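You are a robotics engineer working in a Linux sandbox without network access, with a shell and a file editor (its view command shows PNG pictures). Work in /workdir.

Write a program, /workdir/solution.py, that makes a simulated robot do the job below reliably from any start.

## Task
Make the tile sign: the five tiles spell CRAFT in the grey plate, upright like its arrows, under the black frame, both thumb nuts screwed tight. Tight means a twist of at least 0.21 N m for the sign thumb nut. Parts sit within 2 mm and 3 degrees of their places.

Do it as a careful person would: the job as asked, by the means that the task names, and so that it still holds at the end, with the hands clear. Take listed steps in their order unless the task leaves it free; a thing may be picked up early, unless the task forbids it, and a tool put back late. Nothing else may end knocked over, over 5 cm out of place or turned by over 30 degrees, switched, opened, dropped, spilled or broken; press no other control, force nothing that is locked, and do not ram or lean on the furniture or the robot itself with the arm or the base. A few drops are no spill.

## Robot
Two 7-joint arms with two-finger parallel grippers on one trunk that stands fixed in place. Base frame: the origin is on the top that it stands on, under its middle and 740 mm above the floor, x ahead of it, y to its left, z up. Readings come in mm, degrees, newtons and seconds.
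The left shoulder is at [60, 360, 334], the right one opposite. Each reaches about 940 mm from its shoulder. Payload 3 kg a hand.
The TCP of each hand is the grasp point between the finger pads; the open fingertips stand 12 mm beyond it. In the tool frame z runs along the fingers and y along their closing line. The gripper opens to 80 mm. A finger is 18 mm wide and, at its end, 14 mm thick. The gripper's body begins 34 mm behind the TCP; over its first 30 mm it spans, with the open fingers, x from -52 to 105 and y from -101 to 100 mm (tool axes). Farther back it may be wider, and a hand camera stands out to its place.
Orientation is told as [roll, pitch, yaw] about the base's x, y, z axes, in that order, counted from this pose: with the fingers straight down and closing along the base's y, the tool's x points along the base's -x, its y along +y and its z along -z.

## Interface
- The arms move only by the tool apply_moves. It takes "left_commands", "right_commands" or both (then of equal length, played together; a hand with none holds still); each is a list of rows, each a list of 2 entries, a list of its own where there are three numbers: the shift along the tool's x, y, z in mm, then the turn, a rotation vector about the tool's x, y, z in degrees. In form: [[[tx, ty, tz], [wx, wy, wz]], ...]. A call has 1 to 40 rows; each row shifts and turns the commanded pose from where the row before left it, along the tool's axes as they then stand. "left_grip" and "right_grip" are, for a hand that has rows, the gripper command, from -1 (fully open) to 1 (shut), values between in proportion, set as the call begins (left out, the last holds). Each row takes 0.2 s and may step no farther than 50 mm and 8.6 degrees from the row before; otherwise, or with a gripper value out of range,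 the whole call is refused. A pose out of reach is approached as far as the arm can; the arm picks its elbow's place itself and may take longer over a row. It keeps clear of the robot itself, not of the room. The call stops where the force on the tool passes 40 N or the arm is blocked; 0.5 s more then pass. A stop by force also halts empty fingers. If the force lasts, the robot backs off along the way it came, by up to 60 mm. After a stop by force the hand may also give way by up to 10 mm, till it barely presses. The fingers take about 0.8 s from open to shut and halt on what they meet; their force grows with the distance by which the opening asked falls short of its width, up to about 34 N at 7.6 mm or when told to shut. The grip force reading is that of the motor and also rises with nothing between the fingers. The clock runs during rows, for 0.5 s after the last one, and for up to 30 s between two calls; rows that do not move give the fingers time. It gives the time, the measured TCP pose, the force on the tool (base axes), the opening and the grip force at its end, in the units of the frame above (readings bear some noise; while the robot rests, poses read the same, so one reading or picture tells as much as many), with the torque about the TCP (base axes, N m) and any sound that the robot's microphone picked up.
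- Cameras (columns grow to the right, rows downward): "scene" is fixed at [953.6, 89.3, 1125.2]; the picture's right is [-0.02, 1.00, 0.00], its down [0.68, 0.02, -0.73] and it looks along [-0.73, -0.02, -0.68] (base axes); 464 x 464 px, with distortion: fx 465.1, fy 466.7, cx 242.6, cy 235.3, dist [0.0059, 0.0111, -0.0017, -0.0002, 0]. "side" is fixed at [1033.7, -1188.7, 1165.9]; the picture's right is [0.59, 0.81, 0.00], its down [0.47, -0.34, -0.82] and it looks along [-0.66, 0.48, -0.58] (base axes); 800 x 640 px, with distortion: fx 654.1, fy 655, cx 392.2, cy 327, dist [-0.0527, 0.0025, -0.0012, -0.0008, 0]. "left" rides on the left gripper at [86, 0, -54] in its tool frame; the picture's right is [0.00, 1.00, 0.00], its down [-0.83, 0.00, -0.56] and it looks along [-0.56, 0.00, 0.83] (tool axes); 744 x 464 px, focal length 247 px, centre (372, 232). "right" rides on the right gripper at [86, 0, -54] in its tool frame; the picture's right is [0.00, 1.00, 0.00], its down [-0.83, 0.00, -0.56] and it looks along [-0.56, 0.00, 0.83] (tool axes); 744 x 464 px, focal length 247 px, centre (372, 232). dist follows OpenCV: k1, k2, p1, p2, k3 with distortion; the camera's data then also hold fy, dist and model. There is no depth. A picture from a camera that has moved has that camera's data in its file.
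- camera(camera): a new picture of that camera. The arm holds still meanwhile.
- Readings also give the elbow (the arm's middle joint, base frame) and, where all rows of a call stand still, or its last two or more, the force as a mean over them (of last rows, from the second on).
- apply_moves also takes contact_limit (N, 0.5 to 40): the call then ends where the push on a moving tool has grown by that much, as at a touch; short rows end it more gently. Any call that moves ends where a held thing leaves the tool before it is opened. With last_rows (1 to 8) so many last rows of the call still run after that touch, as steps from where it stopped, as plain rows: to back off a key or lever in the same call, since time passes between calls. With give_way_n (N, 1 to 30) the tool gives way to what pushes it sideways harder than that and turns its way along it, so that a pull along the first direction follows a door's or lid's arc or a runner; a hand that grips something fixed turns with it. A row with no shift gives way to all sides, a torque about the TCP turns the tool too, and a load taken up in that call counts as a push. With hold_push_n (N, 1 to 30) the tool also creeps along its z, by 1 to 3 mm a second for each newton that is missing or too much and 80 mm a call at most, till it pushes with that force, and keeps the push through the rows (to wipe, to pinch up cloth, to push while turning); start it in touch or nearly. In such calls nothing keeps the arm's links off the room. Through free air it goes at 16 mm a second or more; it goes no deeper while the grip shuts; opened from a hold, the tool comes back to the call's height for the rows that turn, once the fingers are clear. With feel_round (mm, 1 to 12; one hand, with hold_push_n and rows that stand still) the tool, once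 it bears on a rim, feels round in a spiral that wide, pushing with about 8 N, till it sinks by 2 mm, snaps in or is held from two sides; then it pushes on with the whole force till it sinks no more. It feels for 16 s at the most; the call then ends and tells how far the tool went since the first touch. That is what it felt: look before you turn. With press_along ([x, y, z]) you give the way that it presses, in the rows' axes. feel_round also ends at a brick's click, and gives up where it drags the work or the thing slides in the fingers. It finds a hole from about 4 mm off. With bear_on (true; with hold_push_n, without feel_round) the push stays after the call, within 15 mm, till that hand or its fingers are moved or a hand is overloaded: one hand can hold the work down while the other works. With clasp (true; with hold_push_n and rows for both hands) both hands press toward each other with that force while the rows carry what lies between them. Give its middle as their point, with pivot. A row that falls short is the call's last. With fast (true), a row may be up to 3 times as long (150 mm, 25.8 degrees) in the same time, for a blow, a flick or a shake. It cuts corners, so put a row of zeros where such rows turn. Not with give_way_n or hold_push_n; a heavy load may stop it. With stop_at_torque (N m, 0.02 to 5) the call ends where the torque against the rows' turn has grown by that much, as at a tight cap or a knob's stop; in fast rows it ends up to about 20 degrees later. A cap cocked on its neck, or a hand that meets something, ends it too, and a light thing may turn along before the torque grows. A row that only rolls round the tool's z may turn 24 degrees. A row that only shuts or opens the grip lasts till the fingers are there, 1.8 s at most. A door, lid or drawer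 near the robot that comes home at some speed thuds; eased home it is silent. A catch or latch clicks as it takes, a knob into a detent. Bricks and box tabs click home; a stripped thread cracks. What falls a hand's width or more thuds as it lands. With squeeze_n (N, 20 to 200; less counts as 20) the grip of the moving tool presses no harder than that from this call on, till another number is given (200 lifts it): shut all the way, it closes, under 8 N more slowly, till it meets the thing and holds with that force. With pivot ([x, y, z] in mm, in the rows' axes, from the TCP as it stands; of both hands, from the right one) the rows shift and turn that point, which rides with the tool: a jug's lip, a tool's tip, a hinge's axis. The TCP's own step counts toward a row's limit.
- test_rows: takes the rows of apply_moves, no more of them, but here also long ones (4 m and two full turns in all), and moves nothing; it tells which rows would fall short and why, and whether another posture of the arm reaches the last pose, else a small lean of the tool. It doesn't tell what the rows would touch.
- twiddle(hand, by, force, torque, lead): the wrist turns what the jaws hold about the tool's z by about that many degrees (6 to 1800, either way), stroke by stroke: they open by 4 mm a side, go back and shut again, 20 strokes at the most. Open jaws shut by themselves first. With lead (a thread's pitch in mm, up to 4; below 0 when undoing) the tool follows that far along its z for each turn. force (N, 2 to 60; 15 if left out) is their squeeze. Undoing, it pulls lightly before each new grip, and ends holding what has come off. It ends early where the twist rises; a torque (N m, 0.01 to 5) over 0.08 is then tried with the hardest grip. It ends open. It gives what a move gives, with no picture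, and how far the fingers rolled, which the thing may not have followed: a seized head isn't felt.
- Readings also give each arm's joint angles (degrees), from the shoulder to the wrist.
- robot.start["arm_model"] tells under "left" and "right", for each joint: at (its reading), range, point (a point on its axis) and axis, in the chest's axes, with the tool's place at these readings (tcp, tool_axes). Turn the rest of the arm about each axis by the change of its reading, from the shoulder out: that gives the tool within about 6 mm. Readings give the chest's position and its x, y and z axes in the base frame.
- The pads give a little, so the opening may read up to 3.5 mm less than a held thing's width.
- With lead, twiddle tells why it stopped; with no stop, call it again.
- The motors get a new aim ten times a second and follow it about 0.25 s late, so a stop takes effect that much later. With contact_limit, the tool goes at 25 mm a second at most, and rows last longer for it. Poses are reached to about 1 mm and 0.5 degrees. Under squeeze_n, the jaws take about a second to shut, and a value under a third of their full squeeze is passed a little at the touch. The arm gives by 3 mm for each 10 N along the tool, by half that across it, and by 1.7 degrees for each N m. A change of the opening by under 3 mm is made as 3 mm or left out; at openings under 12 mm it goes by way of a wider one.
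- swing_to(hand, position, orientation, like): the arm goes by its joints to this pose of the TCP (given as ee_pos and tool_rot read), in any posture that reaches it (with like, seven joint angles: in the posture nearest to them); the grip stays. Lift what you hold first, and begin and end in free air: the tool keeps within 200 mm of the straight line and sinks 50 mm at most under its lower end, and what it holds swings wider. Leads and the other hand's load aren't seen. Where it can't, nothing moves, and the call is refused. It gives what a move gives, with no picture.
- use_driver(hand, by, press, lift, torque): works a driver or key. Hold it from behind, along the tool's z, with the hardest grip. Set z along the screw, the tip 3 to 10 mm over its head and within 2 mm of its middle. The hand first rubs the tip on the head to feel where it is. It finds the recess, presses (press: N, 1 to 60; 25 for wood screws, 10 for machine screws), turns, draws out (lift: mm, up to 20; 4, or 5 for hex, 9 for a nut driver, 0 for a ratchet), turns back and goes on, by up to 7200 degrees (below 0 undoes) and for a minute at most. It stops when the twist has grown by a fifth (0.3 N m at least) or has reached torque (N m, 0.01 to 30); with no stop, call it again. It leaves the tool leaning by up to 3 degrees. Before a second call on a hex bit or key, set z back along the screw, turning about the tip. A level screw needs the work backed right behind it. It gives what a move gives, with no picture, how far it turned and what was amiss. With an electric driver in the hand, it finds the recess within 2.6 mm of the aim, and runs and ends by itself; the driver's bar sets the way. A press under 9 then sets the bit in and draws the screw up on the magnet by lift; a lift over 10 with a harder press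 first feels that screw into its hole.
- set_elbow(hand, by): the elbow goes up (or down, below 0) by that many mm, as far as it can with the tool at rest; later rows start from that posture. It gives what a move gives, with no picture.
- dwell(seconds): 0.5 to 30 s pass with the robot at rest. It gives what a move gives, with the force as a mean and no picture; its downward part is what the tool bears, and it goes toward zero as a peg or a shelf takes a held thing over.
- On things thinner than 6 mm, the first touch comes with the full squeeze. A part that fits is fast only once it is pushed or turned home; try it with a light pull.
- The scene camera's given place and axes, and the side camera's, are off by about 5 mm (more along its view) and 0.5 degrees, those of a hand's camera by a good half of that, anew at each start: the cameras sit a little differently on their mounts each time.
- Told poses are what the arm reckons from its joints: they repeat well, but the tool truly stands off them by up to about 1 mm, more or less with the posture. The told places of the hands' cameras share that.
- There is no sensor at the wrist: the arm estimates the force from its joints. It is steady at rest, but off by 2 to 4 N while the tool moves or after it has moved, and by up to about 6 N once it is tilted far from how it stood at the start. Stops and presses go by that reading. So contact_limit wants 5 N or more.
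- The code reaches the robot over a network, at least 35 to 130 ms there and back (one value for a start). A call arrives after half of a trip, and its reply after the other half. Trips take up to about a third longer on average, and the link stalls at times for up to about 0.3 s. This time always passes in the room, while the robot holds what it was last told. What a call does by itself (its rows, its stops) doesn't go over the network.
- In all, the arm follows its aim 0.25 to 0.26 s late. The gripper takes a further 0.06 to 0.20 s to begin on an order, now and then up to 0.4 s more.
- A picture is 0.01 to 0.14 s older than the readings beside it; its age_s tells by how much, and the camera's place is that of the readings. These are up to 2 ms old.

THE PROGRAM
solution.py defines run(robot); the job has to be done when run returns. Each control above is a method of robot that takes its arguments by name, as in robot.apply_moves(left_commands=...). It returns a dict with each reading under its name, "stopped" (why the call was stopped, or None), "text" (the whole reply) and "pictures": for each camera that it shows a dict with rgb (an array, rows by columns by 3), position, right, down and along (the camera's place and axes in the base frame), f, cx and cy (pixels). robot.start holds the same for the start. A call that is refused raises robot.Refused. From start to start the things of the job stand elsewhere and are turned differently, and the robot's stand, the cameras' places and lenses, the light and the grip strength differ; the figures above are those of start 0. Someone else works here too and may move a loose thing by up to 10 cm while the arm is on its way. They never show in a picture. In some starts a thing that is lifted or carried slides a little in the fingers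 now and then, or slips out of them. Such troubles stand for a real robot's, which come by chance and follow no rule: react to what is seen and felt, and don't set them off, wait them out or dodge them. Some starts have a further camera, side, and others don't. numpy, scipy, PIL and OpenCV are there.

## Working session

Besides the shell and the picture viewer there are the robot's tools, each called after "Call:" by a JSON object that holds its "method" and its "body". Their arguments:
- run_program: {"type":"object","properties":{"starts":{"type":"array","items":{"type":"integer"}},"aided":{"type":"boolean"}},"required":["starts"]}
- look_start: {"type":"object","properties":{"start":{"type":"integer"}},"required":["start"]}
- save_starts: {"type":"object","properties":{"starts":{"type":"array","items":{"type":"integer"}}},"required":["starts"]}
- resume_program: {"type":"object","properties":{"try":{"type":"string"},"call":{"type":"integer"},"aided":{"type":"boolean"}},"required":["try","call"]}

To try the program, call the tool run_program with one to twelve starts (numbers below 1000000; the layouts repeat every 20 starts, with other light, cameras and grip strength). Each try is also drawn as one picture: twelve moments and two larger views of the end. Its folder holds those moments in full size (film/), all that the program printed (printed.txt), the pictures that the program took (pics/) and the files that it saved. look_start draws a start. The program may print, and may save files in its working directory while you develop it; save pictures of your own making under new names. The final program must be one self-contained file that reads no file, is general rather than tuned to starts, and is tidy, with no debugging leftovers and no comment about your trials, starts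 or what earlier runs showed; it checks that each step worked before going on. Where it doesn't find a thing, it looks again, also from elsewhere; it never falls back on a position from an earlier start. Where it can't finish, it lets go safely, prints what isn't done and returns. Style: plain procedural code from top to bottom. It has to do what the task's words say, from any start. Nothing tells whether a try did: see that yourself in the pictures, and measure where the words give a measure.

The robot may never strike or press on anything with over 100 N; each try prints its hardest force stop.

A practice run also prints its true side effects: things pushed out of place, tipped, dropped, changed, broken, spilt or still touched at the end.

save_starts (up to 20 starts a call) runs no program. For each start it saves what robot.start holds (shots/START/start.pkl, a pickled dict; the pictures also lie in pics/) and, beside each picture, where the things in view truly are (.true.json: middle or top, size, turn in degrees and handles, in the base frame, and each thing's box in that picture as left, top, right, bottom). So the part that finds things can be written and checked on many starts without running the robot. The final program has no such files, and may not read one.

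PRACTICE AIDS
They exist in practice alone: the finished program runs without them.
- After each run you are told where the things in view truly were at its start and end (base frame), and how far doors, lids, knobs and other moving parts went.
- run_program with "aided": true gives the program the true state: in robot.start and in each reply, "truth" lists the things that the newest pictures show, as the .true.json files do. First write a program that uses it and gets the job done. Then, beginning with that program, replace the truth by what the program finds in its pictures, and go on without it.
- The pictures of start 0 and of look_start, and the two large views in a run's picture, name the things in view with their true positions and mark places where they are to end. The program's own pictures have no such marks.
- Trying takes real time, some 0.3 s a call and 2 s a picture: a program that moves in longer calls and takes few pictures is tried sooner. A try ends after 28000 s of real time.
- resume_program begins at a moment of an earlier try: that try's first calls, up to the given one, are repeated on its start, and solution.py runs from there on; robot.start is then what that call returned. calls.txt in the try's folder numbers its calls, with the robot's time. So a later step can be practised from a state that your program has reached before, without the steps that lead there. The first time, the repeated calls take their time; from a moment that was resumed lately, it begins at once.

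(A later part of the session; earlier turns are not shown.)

```bash
cd /workdir && ls && cat mk.sh && wc -l p*.py && cat p0.py p1.py
```

```text
base.py
cal0.pkl
core.py
dbg.py
dv.py
ex.py
fkt.py
geo.py
geo2.py
gl.py
glyphs.pkl
kin.py
kin0.py
letters.txt
lg
mk.sh
mk_letters.py
p0.py
p1.py
p2.py
p3.py
p4.py
p4_old.py
pics
res.py
runs
sh.py
sheet.py
shots
solution.py
start0
t1.py
t2.py
t20.py
t3.py
util.py
v
x_p1.py
x_probe.py
x_res.py
#!/bin/bash
cd /workdir; cat p0.py p1.py p2.py p3.py p4.py > core.py
if [ "$1" = final ]; then cp core.py solution.py; else cat core.py $1 dbg.py > solution.py; fi
python3 -c "import ast;ast.parse(open('/workdir/solution.py').read())"
   43 p0.py
  281 p1.py
  221 p2.py
  154 p3.py
  578 p4.py
  428 p4_old.py
 1705 total
"""Makes the tile sign: five letter tiles into the plate, the frame over them, two thumb nuts tight.

Things are found by matching their edges in the pictures of the hand cameras. Lengths are in mm, angles in
degrees, and a pose is a 4 x 4 matrix in the base frame. A part's origin is the middle of its top face.
"""
import cv2
import numpy as np
from scipy.spatial.transform import Rotation

# ---------------------------------------------------------------- the parts

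WORD = "CRAFT"
PITCH = 58.0
PLATE_TOP = 11.0
TILE_HALF, TILE_THICK = 26.7, 10.0
FRAME_THICK, RAIL_MIDDLE, RAIL_WIDTH = 6.0, 33.2, 18.2
STUD_AT, STUD_TOP = 160.0, 39.0
NUT_RADIUS, NUT_DISC, NUT_HEIGHT = 14.35, 9.9, 15.0
NUTS = ("first nut", "second nut")
HUES = {"C": 0, "R": 52, "A": 125, "F": 203, "T": 273}
ARROW = [(0, 16.7), (-11.8, 1.6), (-4.25, 1.6), (-4.25, -17), (4.25, -17), (4.25, 1.6), (11.8, 1.6)]
LETTERS = {
    "C": [(-6.4, 16.4), (-9.9, 14.2), (-12.0, 12.4), (-14.8, 6.9), (-15.3, 4.4), (-15.4, -2.4), (-14.7, -6.2),
          (-13.4, -9.6), (-11.9, -11.7), (-9.1, -14.3), (-4.1, -16.3), (0.6, -16.6), (5.2, -16.5),
          (10.9, -15.2), (12.1, -14.0), (12.7, -12.4), (12.7, -9.6), (11.4, -5.6), (10.2, -4.6), (9.0, -4.6),
          (2.7, -6.4), (1.1, -6.4), (-0.1, -5.8), (-1.7, -2.8), (-1.9, 2.5), (-0.9, 5.9), (1.1, 7.5),
          (3.4, 7.5), (9.2, 6.2), (11.1, 6.7), (12.0, 8.6), (12.9, 11.9), (12.5, 15.4), (9.8, 17.3),
          (5.2, 18.1), (-0.8, 18.0)],
    "R": [(-15.0, 15.3), (-15.3, 13.4), (-15.1, -14.3), (-13.9, -15.0), (-12.0, -15.3), (-3.4, -14.5),
          (-2.8, -13.3), (-2.9, -5.6), (-2.5, -5.2), (-2.0, -6.0), (0.4, -13.7), (1.1, -14.8), (6.9, -15.3),
          (10.9, -14.8), (13.4, -13.9), (13.9, -12.8), (13.6, -11.1), (9.3, -3.2), (9.3, -2.8), (11.9, 0.6),
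          (12.6, 2.6), (13.0, 5.5), (12.8, 10.3), (10.8, 13.8), (6.5, 16.0), (1.0, 16.5), (-11.9, 16.3)],
    "A": [(5.0, 15.7), (-3.4, 15.8), (-6.9, 15.2), (-8.7, 14.4), (-16.7, -12.1), (-15.9, -13.2), (-14.1, -13.8),
          (-11.1, -14.4), (-4.7, -14.0), (-3.7, -13.1), (-3.4, -10.3), (-2.1, -9.7), (0.4, -9.8), (1.0, -12.9),
          (2.4, -13.9), (10.5, -14.5), (12.6, -13.8), (13.9, -13.0), (13.3, -10.1), (6.0, 14.4)],
    "F": [(11.1, 17.9), (-9.6, 17.9), (-12.3, 17.4), (-13.4, 15.9), (-13.3, -12.7), (-13.1, -16.3),
          (-10.4, -16.8), (-5.9, -16.7), (0.3, -15.8), (0.3, -5.7), (8.5, -5.8), (9.4, -5.1), (10.3, -2.0),
          (10.3, 2.1), (9.8, 4.0), (8.3, 4.3), (0.8, 3.9), (0.2, 4.3), (0.2, 7.0), (0.8, 7.2), (10.5, 6.7),
          (11.1, 7.5), (11.6, 11.1), (11.5, 16.4)],
    "T": [(-14.1, 17.3), (-14.9, 16.5), (-15.6, 13.8), (-15.8, 8.5), (-15.1, 5.6), (-13.9, 4.9), (-8.6, 5.0),
          (-8.0, 4.5), (-8.0, -15.0), (-7.0, -15.8), (0.7, -15.8), (4.6, -15.1), (5.2, -14.5), (5.1, 4.6),
          (5.7, 5.1), (10.6, 5.1), (11.9, 5.9), (13.0, 11.5), (12.5, 16.7), (11.6, 17.2)],
}


# ---------------------------------------------------------------- poses

def turn(axis, degrees):
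    return Rotation.from_euler(axis, degrees, degrees=True).as_matrix()


def pose_of(position=(0, 0, 0), axes=np.eye(3)):
    pose = np.eye(4)
    pose[:3, :3], pose[:3, 3] = axes, position
    return pose


def shifted(pose, by):
    return pose_of(pose[:3, 3] + by, pose[:3, :3])


def at_height(pose, z):
    return shifted(pose, (0, 0, z - pose[2, 3]))


def carry(pose, points):
    return np.asarray(points, float) @ pose[:3, :3].T + pose[:3, 3]


def yaw_of(pose):
    return np.degrees(np.arctan2(pose[1, 0] - pose[0, 1], pose[0, 0] + pose[1, 1]))


def tilt_of(pose):
    return np.degrees(np.arccos(np.clip(pose[2, 2], -1, 1)))


def levelled(pose):
    return pose_of(pose[:3, 3], turn("z", yaw_of(pose)))


def angle_between(a, b):
    return np.degrees(Rotation.from_matrix(a[:3, :3].T @ b[:3, :3]).magnitude())


def apart(a, b):
    """Distance between two poses as seen from above."""
    return np.linalg.norm(a[:2, 3] - b[:2, 3])


# ---------------------------------------------------------------- edge models

def outline(corners, spacing, z=0.0, wall=0.0, bright=0):
    """Samples of a polygon that has its material on the left. A row holds the point, the tangent, the height
    of the wall under the edge, and whether the material is the brighter side (1), the darker (-1) or either."""
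    corners = np.array(corners, float)
    sides = np.roll(corners, -1, 0) - corners
    lengths = np.linalg.norm(sides, axis=1)
    ends = np.cumsum(lengths)
    count = int(round(ends[-1] / spacing))
    along = (np.arange(count) + 0.5) * ends[-1] / count
    side = np.searchsorted(ends, along)
    tangents = sides[side] / lengths[side, None]
    points = corners[side] + tangents * (along - ends[side] + lengths[side])[:, None]
    ones = np.ones((count, 1))
    return np.hstack([points, z * ones, tangents, 0 * ones, wall * ones, bright * ones])


def rectangle(half_x, half_y):
    return np.array([(-half_x, -half_y), (half_x, -half_y), (half_x, half_y), (-half_x, half_y)])


def circle(radius, x=0.0):
    angles = np.linspace(0, 2 * np.pi, 48, endpoint=False)
    return np.column_stack([x + radius * np.cos(angles), radius * np.sin(angles)])


def block(half_x, half_y, height):
    return np.array([(x, y, z) for x, y in rectangle(half_x, half_y) for z in (0, -height)])


def pocket(letter):
    """Where a tile belongs, in the plate's frame."""
    return pose_of(((WORD.index(letter) - 2) * PITCH, 0, TILE_THICK))


def letter_edges(letter):
    return outline(LETTERS[letter], 1.5, bright=1)


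def plate_edges(done):
    """The plate with the parts that are in place. Its rim is told by its skyline, under the frame by its foot."""
    rim = rectangle(175.7, 42.2)
    parts = [outline(rim[::-1], 3.0, z=-10.3, wall=0.1) if "frame" in done else outline(rim, 5.0, z=-0.7, wall=0.1)]
    for letter in WORD:
        middle = pocket(letter)[:2, 3]
        if letter in done:
            parts.append(outline(LETTERS[letter] + middle, 4.0, z=TILE_THICK, bright=1))
        else:
            parts.append(outline(ARROW + middle, 2.5, bright=-1))
    return np.vstack(parts)


def frame_edges():
    return np.vstack([outline(rectangle(175.8, 42.3), 4.0, wall=5.6),
                      outline(rectangle(140.1, 24.15)[::-1], 4.0, wall=5.6)])


def nut_edges():
    return np.vstack([outline(circle(NUT_RADIUS), 2.0, wall=NUT_DISC), outline(circle(3.2)[::-1], 1.2, bright=1)])


# ---------------------------------------------------------------- pictures

def make_view(picture, tool, opening, mount):
    """A picture with its camera, corrected by mount (shift and turn in the camera's axes)."""
    left, _, right = np.linalg.svd(np.array([picture["right"], picture["down"], picture["along"]], float))
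    view = {"image": cv2.GaussianBlur(np.asarray(picture["rgb"], np.float32), (0, 0), 0.6),
            "told": (np.array(picture["position"], float), left @ right), "mount": np.array(mount, float),
            "f": picture["f"], "centre": np.array([picture["cx"], picture["cy"]]) - 0.5, "tool": tool}
    view["free"] = np.zeros(view["image"].shape[:2], np.uint8)
    view["free"][4:-24, 4:-4] = 1
    margin = 1.0 if np.any(mount) else 5.0
    for side in (-1, 1):
        finger = [(x, side * (opening / 2 + y), z) for x in (-10 - margin, 10 + margin)
                  for y, z in ((-1 - margin, 12 + margin), (17 + margin, 12 + margin), (-1 - margin, -34), (34, -34))]
        view = hiding(view, carry(tool, finger))
    return view


def camera_of(view, mount=None):
    mount = view["mount"] if mount is None else mount
    position, axes = view["told"]
    return position + mount[:3] @ axes, Rotation.from_rotvec(mount[3:], degrees=True).as_matrix() @ axes


def project(view, points, mount=None):
    position, axes = camera_of(view, mount)
    local = (points - position) @ axes.T
    return view["centre"] + view["f"] * local[..., :2] / np.maximum(local[..., 2:], 1.0)


def hiding(view, corners):
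    """The view without the part of the picture that a convex body covers."""
    free = view["free"].copy()
    hull = cv2.convexHull(np.round(np.clip(project(view, corners), -5000, 5000)).astype(np.int32))
    cv2.fillConvexPoly(free, hull, 0)
    return dict(view, free=free)


def sample(image, pixels, how=cv2.INTER_LINEAR):
    pixels = np.clip(pixels, -1000, 2000).astype(np.float32)
    return cv2.remap(image, pixels[..., 0], pixels[..., 1], how)


def from_above(view, centre, radius, cell):
    """The level plane through centre as seen from above: its points, their colours and which of them are in view."""
    steps = np.arange(-round(radius / cell), round(radius / cell) + 1) * cell
    points = np.stack(np.broadcast_arrays(centre[0] + steps[None], centre[1] + steps[:, None], centre[2]), -1)
    pixels = project(view, points)
    return points, sample(view["image"], pixels), sample(view["free"], pixels, cv2.INTER_NEAREST)


def peaks(score, spacing, count):
    """Row and column of the highest local maxima."""
    tops = np.argwhere((score >= cv2.dilate(score, np.ones((spacing, spacing), np.uint8))) & (score > 0))
    return [tuple(top) for top in tops[np.argsort(-score[tuple(tops.T)])[:count]]]


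def sightings(view, edges, turns, centre, radius, cell, count):
    """Rough poses at which the picture's edges run like the model's, the likeliest first."""
    half = int(np.abs(np.linalg.norm(edges[:, :2], axis=1)).max() / cell) + 4
    points, colours, free = from_above(view, centre, (round(radius / cell) + half) * cell, cell / 2)
    colours = np.log(colours + 25)
    gx, gy = (cv2.Sobel(colours, cv2.CV_32F, *order, scale=0.25 / cell) for order in ((1, 0), (0, 1)))
    field = np.dstack([(gx * gx - gy * gy).sum(2), 2 * (gx * gy).sum(2)])
    field *= (cv2.erode(free, np.ones((3, 3), np.uint8)) / ((gx * gx + gy * gy).sum(2) + 0.006))[..., None]
    field = np.ascontiguousarray(cv2.GaussianBlur(field, (0, 0), 1.5)[::2, ::2])
    points = points[::2, ::2][half:-half, half:-half]
    eye = camera_of(view)[0] - centre
    scores = []
    for axes in turns:
        ends = np.stack([edges[:, :3], edges[:, :3] + edges[:, 3:6]]) @ axes.T
        ends = eye[:2] + (ends[..., :2] - eye[:2]) * eye[2] / (eye[2] - ends[..., 2:])
        angles = 2 * np.arctan2(*(ends[1] - ends[0]).T[::-1])
        cells = np.clip(np.round(ends[0] / cell).astype(int) + half, 0, 2 * half)
        template = np.zeros((2 * half + 1, 2 * half + 1, 2), np.float32)
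        np.add.at(template, (cells[:, 1], cells[:, 0]), -np.column_stack([np.cos(angles), np.sin(angles)]))
        scores.append(cv2.matchTemplate(field, template, cv2.TM_CCORR))
    scores = np.array(scores)
    return [pose_of(points[top], turns[np.argmax(scores[(slice(None),) + top])])
            for top in peaks(scores.max(0), 7, count)]


def find_edges(view, edges, pose, reach):
    """Looks for each visible edge sample within reach pixels of where the pose puts it. Of a wall that faces the
    camera, the foot is sure to show, and the top may."""
    points, tangents = carry(pose, edges[:, :3]), edges[:, 3:6] @ pose[:3, :3].T
    outward = np.cross(tangents, pose[:3, 2])
    pixels = project(view, points)
    run = project(view, points + tangents) - pixels
    run /= np.linalg.norm(run, axis=1, keepdims=True) + 1e-9
    normals = run[:, ::-1] * (-1, 1)
    feet = edges.copy()
    feet[:, 2] -= edges[:, 6]
    foot_pixels = project(view, carry(pose, feet[:, :3]))
    facing = (edges[:, 6] > 0) & (((camera_of(view)[0] - points) * outward).sum(1) > 0)
    tall = facing & (np.abs(((foot_pixels - pixels) * normals).sum(1)) > 3.5)
    plain = ~facing
    rows = np.vstack([edges[plain], feet[tall], edges[tall]])
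    pixels = np.vstack([pixels[plain], foot_pixels[tall], pixels[tall]])
    normals = np.vstack([normals[plain], normals[tall], normals[tall]])
    sure = np.arange(len(rows)) < plain.sum() + tall.sum()
    shown = sample(view["free"], pixels[None], cv2.INTER_NEAREST)[0] > 0
    rows, pixels, normals, sure = rows[shown], pixels[shown], normals[shown], sure[shown]
    if not len(rows):
        return rows, pixels, normals, sure, sure, np.zeros(0)
    steps = np.arange(-reach - 1, reach + 1.1, 0.5)
    profile = sum(sample(view["image"], (pixels + aside * normals[:, ::-1] * (-1, 1))[:, None]
                         + steps[:, None] * normals[:, None], cv2.INTER_CUBIC) for aside in (-1, 0, 1)) / 3
    change = profile[:, :-2] - profile[:, 2:]
    strength = np.where(rows[:, 7:] == 0, np.linalg.norm(change, axis=2) / 1.73, rows[:, 7:] * change.mean(2))
    steps = steps[2:-2]
    crest = (strength[:, 1:-1] >= strength[:, :-2]) & (strength[:, 1:-1] >= strength[:, 2:])
    best = np.argmax(crest * strength[:, 1:-1] / (1 + 0.5 * (steps / reach) ** 2), 1)
    index = np.arange(len(rows))
    before, top, after = (strength[index, best + k] for k in (0, 1, 2))
    offsets = steps[best] + 0.25 * np.clip((before - after) / (before - 2 * top + after - 1e-6), -2, 2)
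    found = crest[index, best] & (top > 2.0 + 0.03 * profile.mean((1, 2)))
    return rows, pixels + offsets[:, None] * normals, normals, found, sure, offsets


def fit(edges, pose, views, slack, reaches=(5, 3, 2, 1.5, 1.5), mount_slack=(0,) * 6, axes=np.eye(3)):
    """Fits a pose, and with mount_slack also the camera's mount, to the edges in the views.
    slack: how far the pose may be off along and about the axes. Returns the pose, the mount, and the share and
    the number of the visible samples that lie on an edge, both for the worse of the model's two directions."""
    spread = np.concatenate([slack, mount_slack, [0.4]])
    loose = np.flatnonzero(spread)
    values = np.zeros(13)

    def moved(x):
        spin = Rotation.from_rotvec(axes @ x[3:6], degrees=True).as_matrix()
        return pose_of(pose[:3, 3] + axes @ x[:3], spin @ pose[:3, :3])

    def seen_with(x):
        return [dict(view, mount=view["mount"] + x[6:12]) for view in views]

    def misses(x):
        now = moved(x)
        return np.concatenate([(((project(view, carry(now, rows[:, :3])) - hits) * normals).sum(1)
                                + x[12] * rows[:, 7])[found]
                               for view, (rows, hits, normals, found, _, _) in zip(seen_with(x), matches)])

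    for reach in reaches:
        matches = [find_edges(view, edges, moved(values), reach) for view in seen_with(values)]
        miss = misses(values)
        if len(miss) < 12:
            return pose, views[0]["mount"], 0.0, 0.0
        slopes = np.column_stack([misses(values + 0.01 * np.eye(13)[k]) - miss for k in loose]) / 0.01
        step = np.zeros(len(loose))
        for scale in (1.0, 0.5, 0.3, 0.25):
            weights = 1 / (1 + ((miss + slopes @ step) / (scale * reach)) ** 2) ** 2 / (0.4 * reach) ** 2
            step = -np.linalg.solve((slopes.T * weights) @ slopes + np.diag(spread[loose] ** -2.0),
                                    slopes.T @ (weights * miss) + values[loose] / spread[loose] ** 2)
        values[loose] += step
    on_edge, lengthwise = [], []
    for view in seen_with(values):
        rows, _, _, found, sure, offsets = find_edges(view, edges, moved(values), 3)
        on_edge.append((found & (np.abs(offsets - values[12] * rows[:, 7]) < 0.8))[sure])
        lengthwise.append((np.abs(rows[:, 3]) > 0.707)[sure])
    on_edge, lengthwise = np.concatenate(on_edge), np.concatenate(lengthwise)
    groups = [on_edge[lengthwise], on_edge[~lengthwise]]
    share = min([group.mean() for group in groups if len(group) > 5], default=0.0)
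    return moved(values), views[0]["mount"] + values[6:12], share, min(group.sum() for group in groups)


def brass_spots(view, centre, radius, count):
    """Places whose colour stands out as brass does."""
    points, colours, free = from_above(view, centre, radius + 40, 2.0)
    red, green, blue = np.moveaxis(np.log(colours + 12), 2, 0)
    brass = np.clip(np.minimum(2 * green - red - blue, 6 * (red - green) + 0.6), 0, 0.9) * free
    around = cv2.morphologyEx(cv2.GaussianBlur(brass, (0, 0), 1.5), cv2.MORPH_TOPHAT, np.ones((21, 21), np.uint8))
    score = cv2.GaussianBlur(around, (0, 0), 4) - cv2.GaussianBlur(around, (0, 0), 12) - 0.03
    return [points[20:-20, 20:-20][top] for top in peaks(score[20:-20, 20:-20], 15, count)]
```

```bash
cd /workdir && cat p2.py p3.py
```

```text
# ---------------------------------------------------------------- the arms

HANDS = ("left", "right")
SIDE = {"left": 1, "right": -1}
SHOULDER = {"left": np.array([60.0, 360.0, 334.0]), "right": np.array([60.0, -360.0, 334.0])}
JOINT_LOW = np.array([-164.0, -99.0, -164.0, 6.0, -164.0, -33.0, -209.0])
JOINT_HIGH = np.array([164.0, 99.0, 164.0, 174.0, 164.0, 179.0, 119.0])
UPPER_ARM, FOREARM, WRIST = np.array([82.5, 0, 316.0]), np.array([-82.5, 0, 384.0]), np.array([-88.0, 0, 207.0])
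DOWN = np.diag([-1.0, 1.0, -1.0])
STILL = [[0.0, 0.0, 0.0], [0.0, 0.0, 0.0]]
FINGERTIP = 12.0
CARRY_HEIGHT, SWING_HEIGHT = 66.0, 135.0


def pointing_down(position, yaw):
    return pose_of(position, turn("z", yaw) @ DOWN)


def heading(tool):
    """The yaw of a tool that points down."""
    return np.degrees(np.arctan2(-tool[0, 1], tool[1, 1]))


def from_shoulder(hand, pose):
    return np.linalg.norm(pose[:2, 3] - SHOULDER[hand][:2])


def easiest_posture(hand, tool):
    """Solves the arm for each angle of its last joint. Returns how awkward the best posture is, and its angles."""
    mirror = np.array([-1, 1, -1, 1, -1, 1, -1]) if hand == "left" else np.ones(7)
    last = np.arange(JOINT_LOW[6] + 8, JOINT_HIGH[6] - 8, 1.5) * mirror[6]
    wrist = tool[:3, :3] @ turn("z", -last)
    span = (tool[:3, 3] - SHOULDER[hand]) @ wrist - WRIST
    upper, fore = np.linalg.norm(UPPER_ARM), np.linalg.norm(FOREARM)
    bend = ((span ** 2).sum(1) - upper ** 2 - fore ** 2) / (2 * upper * fore)
    fourth = np.degrees(np.arccos(np.clip(bend, -1, 1)) + np.arccos(UPPER_ARM @ FOREARM / upper / fore))
    reach = turn("y", -fourth) @ UPPER_ARM + FOREARM
    slant = reach[:, 2] / np.hypot(span[:, 0], span[:, 2])
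    best = (np.inf, None)
    for branch in (1, -1):
        sixth = np.degrees(np.arctan2(-span[:, 0], span[:, 2]) + branch * np.arccos(np.clip(slant, -1, 1)))
        across = np.einsum("nij,nj->ni", turn("y", sixth), span)
        fifth = np.degrees(np.arctan2(0, reach[:, 0]) - np.arctan2(across[:, 1], across[:, 0]))
        arm = wrist @ turn("y", -sixth) @ turn("z", -fifth) @ turn("y", -fourth)
        for flip in (1, -1):
            joints = np.column_stack([np.degrees(np.arctan2(flip * arm[:, 1, 2], flip * arm[:, 0, 2])),
                                      np.degrees(flip * np.arccos(np.clip(arm[:, 2, 2], -1, 1))),
                                      np.degrees(np.arctan2(flip * arm[:, 2, 1], -flip * arm[:, 2, 0])),
                                      fourth, (fifth + 180) % 360 - 180, (sixth + 180) % 360 - 180, last]) * mirror
            margin = np.minimum(joints - JOINT_LOW, JOINT_HIGH - joints)
            cost = ((3 / np.maximum(margin - (0, 0, 0, 0, 0, 0, 6), 0.1)).sum(1) + np.abs(joints[:, 4]) / 60
                    + (np.abs(joints[:, 0]) + np.abs(joints[:, 2])) / 120 + (326 - (arm @ UPPER_ARM)[:, 2]) / 200
                    + np.maximum(62 - fourth, 0) / 6)
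            cost[(np.abs(bend) > 1) | (np.abs(slant) > 1) | (margin.min(1) < 1.5) | (fourth < 46)] = np.inf
            if cost.min() < best[0]:
                best = (cost.min(), joints[np.argmin(cost)])
    return best


def effort(hand, tool):
    """How awkward it is to work at this pose; infinite where the arm cannot."""
    rim = carry(tool, [(105, 0, -50), (-52, 0, -50)] + [(x, y, -50) for x, y in rectangle(26, 100)])
    room = min(np.linalg.norm(rim[:, :2] - SHOULDER[side][:2], axis=1).min() for side in HANDS)
    above = at_height(tool, max(tool[2, 3], CARRY_HEIGHT))
    return max(easiest_posture(hand, tool)[0], easiest_posture(hand, above)[0]) + np.clip(112 - room, 0, 30)


def act(job, control, **arguments):
    reply = getattr(job["robot"], control)(**arguments)
    if "left_ee_pos" in reply:
        job["now"] = reply
    return reply


def tool_pose(job, hand):
    return pose_of(job["now"][hand + "_ee_pos"], turn("xyz", job["now"][hand + "_tool_rot"]) @ DOWN)


def opening(job, hand):
    return job["now"][hand + "_gripper_width"]


def rows_along(start, path, step=40.0, twist=8.0):
    rows = []
    for goal in path:
        shift = goal[:3, 3] - start[:3, 3]
        spin = Rotation.from_matrix(start[:3, :3].T @ goal[:3, :3]).as_rotvec(degrees=True)
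        count = int(np.ceil(max(np.linalg.norm(shift) / step, np.linalg.norm(spin) / twist, 1e-6)))
        for k in range(count):
            axes = start[:3, :3] @ Rotation.from_rotvec(spin * k / count, degrees=True).as_matrix()
            rows.append([(shift @ axes / count).tolist(), (spin / count).tolist()])
        start = goal
    return rows


def follow(job, hand, path, step=40.0, **options):
    """Moves the tool straight through these poses. Returns why it was stopped, or None."""
    start = job["aim"][hand]
    rows = rows_along(start, path, step)
    job["parked"].discard(hand)
    job["aim"][hand] = path[-1]
    for first in range(0, len(rows), 40):
        stopped = act(job, "apply_moves", **{hand + "_commands": rows[first:first + 40]}, **options)["stopped"]
        tool = tool_pose(job, hand)
        if stopped:
            upright = len(path) == 1 and apart(start, path[0]) < 3 and apart(tool, path[0]) < 3
            job["aim"][hand] = at_height(path[0], tool[2, 3]) if upright else tool
            return stopped
    if np.linalg.norm(tool[:3, 3] - path[-1][:3, 3]) > 6 or angle_between(tool, path[-1]) > 4:
        job["aim"][hand] = tool
        return "fell short"
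    return None


def within_reach(job, hand, path):
    rows = rows_along(job["aim"][hand], path, 50.0, 20.0)
    return "fall short" not in act(job, "test_rows", **{hand + "_commands": rows[:40]})["text"]


def some_posture_reaches(job, hand, goal):
    rows = rows_along(job["aim"][hand], [goal], 2000.0, 200.0)
    return "no clear posture" not in act(job, "test_rows", **{hand + "_commands": rows})["text"]


def set_fingers(job, hand, width, **options):
    grip = float(np.clip(1 - width / 40, -1, 1))
    act(job, "apply_moves", **{hand + "_commands": [STILL], hand + "_grip": grip}, **options)


def clear_above(hand, tool):
    """A pose from which the arm can swing: high enough, and not hard by its own foot."""
    outward = np.append(tool[:2, 3] - SHOULDER[hand][:2], 0)
    tool = shifted(tool, outward * max(245 / np.linalg.norm(outward) - 1, 0))
    return at_height(tool, max(tool[2, 3], SWING_HEIGHT))


def swing(job, hand, goal):
    """Rises, and goes by the joints to a pose in free air. Tells whether it arrived."""
    start = job["aim"][hand]
    if start[2, 3] < SWING_HEIGHT - 5:
        follow(job, hand, [at_height(start, max(start[2, 3], CARRY_HEIGHT)), clear_above(hand, start)])
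        if tool_pose(job, hand)[2, 3] < SWING_HEIGHT - 35:
            return False
    joints = easiest_posture(hand, goal)[1]
    if joints is None:
        return False
    job["parked"].discard(hand)
    try:
        reply = act(job, "swing_to", hand=hand, position=goal[:3, 3].tolist(), like=joints.tolist(),
                    orientation=Rotation.from_matrix(goal[:3, :3] @ DOWN).as_euler("xyz", degrees=True).tolist())
    except job["robot"].Refused:
        return False
    arrived = not reply["stopped"] and np.linalg.norm(tool_pose(job, hand)[:3, 3] - goal[:3, 3]) < 6
    job["aim"][hand] = goal if arrived else tool_pose(job, hand)
    return arrived


def park(job, hand):
    """Holds an arm high over its own side, where the other one can pass under it."""
    rest = pointing_down((430, 390 * SIDE[hand], 540), 0)
    if hand not in job["parked"]:
        halfway = pointing_down((480, 300 * SIDE[hand], 260), 0)
        if swing(job, hand, rest) or swing(job, hand, halfway) and swing(job, hand, rest):
            job["parked"].add(hand)


def other(hand):
    return HANDS[hand == "left"]


def low_path(job, hand, goal):
    """The straight way to the goal just over the work, turning the way that the last joint allows."""
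    start = job["aim"][hand]
    bearing = [np.degrees(np.arctan2(*(pose[1::-1, 3] - SHOULDER[hand][1::-1]))) for pose in (start, goal)]
    spins = (heading(goal) - heading(start) + 180) % 360 - 180 + np.array([-360, 0, 360])
    last_joint = job["now"][hand + "_joint angles"][6] + SIDE[hand] * (spins - bearing[1] + bearing[0])
    spin = spins[np.argmin(np.abs(last_joint - (JOINT_LOW[6] + JOINT_HIGH[6]) / 2))]
    first, last = (at_height(pose, max(pose[2, 3], CARRY_HEIGHT)) for pose in (start, goal))
    between = [pose_of(first[:3, 3] + part * (last[:3, 3] - first[:3, 3]), turn("z", part * spin) @ first[:3, :3])
               for part in (0, 1 / 3, 2 / 3)]
    return between + [last, goal]


def travel(job, hand, goal):
    """Brings the tool to a pose over the work. A load is carried low where the arm's posture allows."""
    start, load = job["aim"][hand], job["held"][hand]
    near = np.linalg.norm(goal[:3, 3] - start[:3, 3]) < 130 and angle_between(start, goal) < 35
    if near or load:
        path = low_path(job, hand, goal)
        folded = abs(job["now"][hand + "_joint angles"][4]) > 60
        roomy = min(from_shoulder(hand, pose) for pose in path) > 305
        if (folded or roomy or load == "frame") and within_reach(job, hand, path):
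            return follow(job, hand, path, 30.0) is None
    if load == "frame" or not swing(job, hand, clear_above(hand, goal)):
        return False
    path = [at_height(goal, max(goal[2, 3], CARRY_HEIGHT)), goal]
    return goal[2, 3] >= SWING_HEIGHT and apart(job["aim"][hand], goal) < 1 or (
        within_reach(job, hand, path) and follow(job, hand, path) is None)


def line_up(job, hand, goal, spin_leeway=0.5):
    """Brings the tool closely to a pose. Its joints stick near their aim, so it comes in afresh each time,
    aiming off by what it missed."""
    aim = goal
    for _ in range(5):
        follow(job, hand, [pose_of(aim[:3, 3] + (0, 0, 4), turn("z", 1.5) @ aim[:3, :3])], 15.0)
        follow(job, hand, [aim], 2.0)
        tool = tool_pose(job, hand)
        spin = (heading(goal) - heading(tool) + 180) % 360 - 180
        if apart(tool, goal) < 0.5 and abs(spin) < spin_leeway:
            break
        aim = pose_of(aim[:3, 3] + np.clip(goal[:3, 3] - tool[:3, 3], -1, 1) * (0.5, 0.5, 0),
                      turn("z", 0.7 * np.clip(spin, -0.5, 0.5)) @ aim[:3, :3])


def sink(job, hand, z, force=6):
    """Lowers the tool to this height or until it touches. Returns how far it stayed above."""
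    follow(job, hand, [at_height(job["aim"][hand], z)], 3.0, contact_limit=force)
    return tool_pose(job, hand)[2, 3] - z


# ---------------------------------------------------------------- finding things

LOOKOUTS = [(460, 300, 300, 180), (460, 30, 300, 180), (400, 280, 300, 0), (400, 120, 280, 90), (420, 330, 280, -90),
            (400, 0, 300, 0), (380, 380, 200, 160)]
TABLE_MIDDLE, TABLE_RADIUS, TABLE_CELL = np.array([400.0, 0.0, 0.0]), 500.0, 5.0


def solid(name):
    if name in NUTS:
        return np.array([(x, y, z) for x, y in circle(NUT_RADIUS + 0.5)[::4] for z in (0, -NUT_DISC - 2)])
    if name in ("plate", "frame"):
        return block(176, 42.5, PLATE_TOP if name == "plate" else FRAME_THICK)
    return block(TILE_HALF, TILE_HALF, TILE_THICK)


def edges_of(job, name):
    if name in NUTS:
        return nut_edges()
    if name == "plate":
        return plate_edges(job["done"])
    return frame_edges() if name == "frame" else letter_edges(name)


def look(job, hand):
    picture = act(job, "camera", camera=hand)["pictures"][hand]
    return make_view(picture, tool_pose(job, hand), opening(job, hand), job["mount"][hand])


def right_colour(name, pose, view):
    if name in NUTS:
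        spots, hue, leeway, vivid = circle(9.0), 46, 20, 0.2
    elif name in HUES:
        spots, hue, leeway, vivid = outline(rectangle(22, 22), 4.0)[:, :2], HUES[name], 28, 0.15
    else:
        return True
    pixels = project(view, carry(pose, np.column_stack([spots, np.zeros(len(spots))])))[None]
    colours = sample(view["image"], pixels)[sample(view["free"], pixels, cv2.INTER_NEAREST) > 0]
    if len(colours) < len(spots) / 2:
        return False
    hues, saturations, _ = cv2.cvtColor(colours[None] / 255, cv2.COLOR_RGB2HSV)[0].T
    return np.mean((np.abs((hues - hue + 180) % 360 - 180) < leeway) & (saturations > vivid)) > 0.45


def leaning(tilts, directions, yaws):
    return [turn("z", way) @ turn("y", tilt) @ turn("z", yaw - way)
            for tilt in tilts for way in np.arange(0, 360, 360 / directions) for yaw in yaws]


def guesses(job, name, view, centre, radius):
    """Batches of rough poses of a thing near centre, the cheap and likely ones first."""
    edges = edges_of(job, name)
    cell = float(np.clip(np.linalg.norm(camera_of(view)[0] - centre) / 170, 1.2, 2.0))
    if name in NUTS:
        for spot in brass_spots(view, centre, radius, 5):
            yield (sightings(view, edges, [np.eye(3)], spot, 16, cell * 0.6, 2)
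                   + sightings(view, edges, leaning((25, 45, 65), 12, [0]), spot, 16, cell * 0.6, 3))
    elif name in HUES:
        edges = np.vstack([edges, outline(rectangle(TILE_HALF, TILE_HALF), 3.3)])
        yield sightings(view, edges, leaning([0], 1, range(0, 360, 10)), centre, radius, cell, 4)
        if radius < 200:
            yield sightings(view, edges, leaning((20, 40), 8, range(0, 360, 12)), centre, radius, cell, 4)
    else:
        yield sightings(view, edges, leaning([0], 1, range(0, 360 if name == "plate" else 180, 2)), centre, radius, 3, 5)


def refine(job, name, pose, views, rough=True):
    """The pose that fits the views best near the given one, and how well it does; level unless it clearly leans."""
    edges = edges_of(job, name)
    if name == "plate":
        pose, _, share, count = fit(edges, pose, views, (6, 6, 4, 0.2, 0.2, 3), (7, 4, 2, 1.5, 1.5))
        return pose, share * (count >= 12)
    spin = 0.01 if name in NUTS else 6
    reaches = (4, 3, 2, 1.5, 1.5) if rough else (3, 2, 1.5)
    flat, _, flat_share, flat_count = fit(edges, levelled(pose), views, (6, 6, 6, 0, 0, spin), reaches)
    start = flat if tilt_of(pose) < 1 else pose
    tilted, _, share, count = fit(edges, start, views, (6, 6, 6, 8, 8, spin), reaches)
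    if tilt_of(tilted) < (1.5 if name == "frame" else 4) or flat_share > share - 0.04 and tilt_of(tilted) < 14:
        tilted, share, count = flat, flat_share, flat_count
    return tilted, share * (count >= 14)


def spot(job, name, view, centre, radius, closest=False):
    """Where a thing is in this view, within radius of centre, or None."""
    found = []
    for batch in guesses(job, name, view, np.array(centre, float), radius):
        for guess in batch:
            pose, share = refine(job, name, guess, [view])
            twin = job["where"].get(NUTS[name == NUTS[0]]) if name in NUTS else None
            if (share > 0.8 and -5 < pose[2, 3] < 62 and right_colour(name, pose, view)
                    and (twin is None or apart(twin, pose) > 22)):
                found.append((share, pose))
        if found and max(share for share, _ in found) > 0.9:
            break
    return max(found, key=lambda pair: pair[0])[1] if found else None


def note_bare_table(job, view):
    _, colours, free = from_above(view, TABLE_MIDDLE, TABLE_RADIUS, TABLE_CELL)
    greenness = np.log((colours[..., 1] + 12) / (colours[..., 0] + 12))
    bare = greenness > np.percentile(greenness[free > 0], 75) - 0.18
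    job["bare"] += np.where(bare, 1, -2) * (free > 0)


def survey(job, names, hands=HANDS):
    """Looks over the table from one lookout after another until these things are found."""
    for name in names:
        job["where"].pop(name, None)
    for x, y, z, yaw in LOOKOUTS:
        for hand in hands:
            missing = [name for name in names if name not in job["where"]]
            if not missing:
                return True
            if y < 300 or apart(job["aim"][other(hand)], pose_of((x, y * SIDE[hand], 0))) < 480:
                park(job, other(hand))
            if not swing(job, hand, pointing_down((x, y * SIDE[hand], z), yaw * SIDE[hand])):
                continue
            view = look(job, hand)
            note_bare_table(job, view)
            for name in missing:
                centre = (390, y * SIDE[hand], PLATE_TOP if name == "plate" else 22)
                pose = spot(job, name, view, centre, 300)
                if pose is not None:
                    job["where"][name] = pose
    return all(name in job["where"] for name in names)


def calibrate(job, hand):
    """Finds how the hand's camera sits on its mount, from views of the plate all round."""
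    park(job, other(hand))
    plate, views, poses = job["where"]["plate"], [], []
    away = -SIDE[hand] * np.sign(plate[1, 0])
    for along, spin in ((0, 90), (70, -90), (0, 0), (70, 180)):
        position = carry(plate, (away * along, 0, 0))
        if swing(job, hand, pointing_down((*position[:2], SWING_HEIGHT), yaw_of(plate) + spin)):
            view = look(job, hand)
            pose = spot(job, "plate", view, plate[:3, 3], 40)
            if pose is not None:
                views.append(view)
                poses.append(pose)
    if len(views) < 3:
        return False
    terms = np.vstack([np.hstack([np.eye(3)[:, :2], -view["told"][1].T]) for view in views])
    seen = np.concatenate([pose[:3, 3] - (0, 0, PLATE_TOP) for pose in poses])
    x, y, *shift = np.linalg.lstsq(terms, seen, rcond=None)[0]
    views = [dict(view, mount=view["mount"] + (*shift, 0, 0, 0)) for view in views]
    plate = pose_of((x, y, PLATE_TOP), levelled(poses[0])[:3, :3])
    plate, mount, share, _ = fit(edges_of(job, "plate"), plate, views, (3, 3, 0, 0, 0, 2),
                                 mount_slack=(3, 3, 3, 0.3, 0.3, 0.3))
    if share < 0.8:
        return False
    job["mount"][hand], job["where"]["plate"] = mount, plate
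    return True
```

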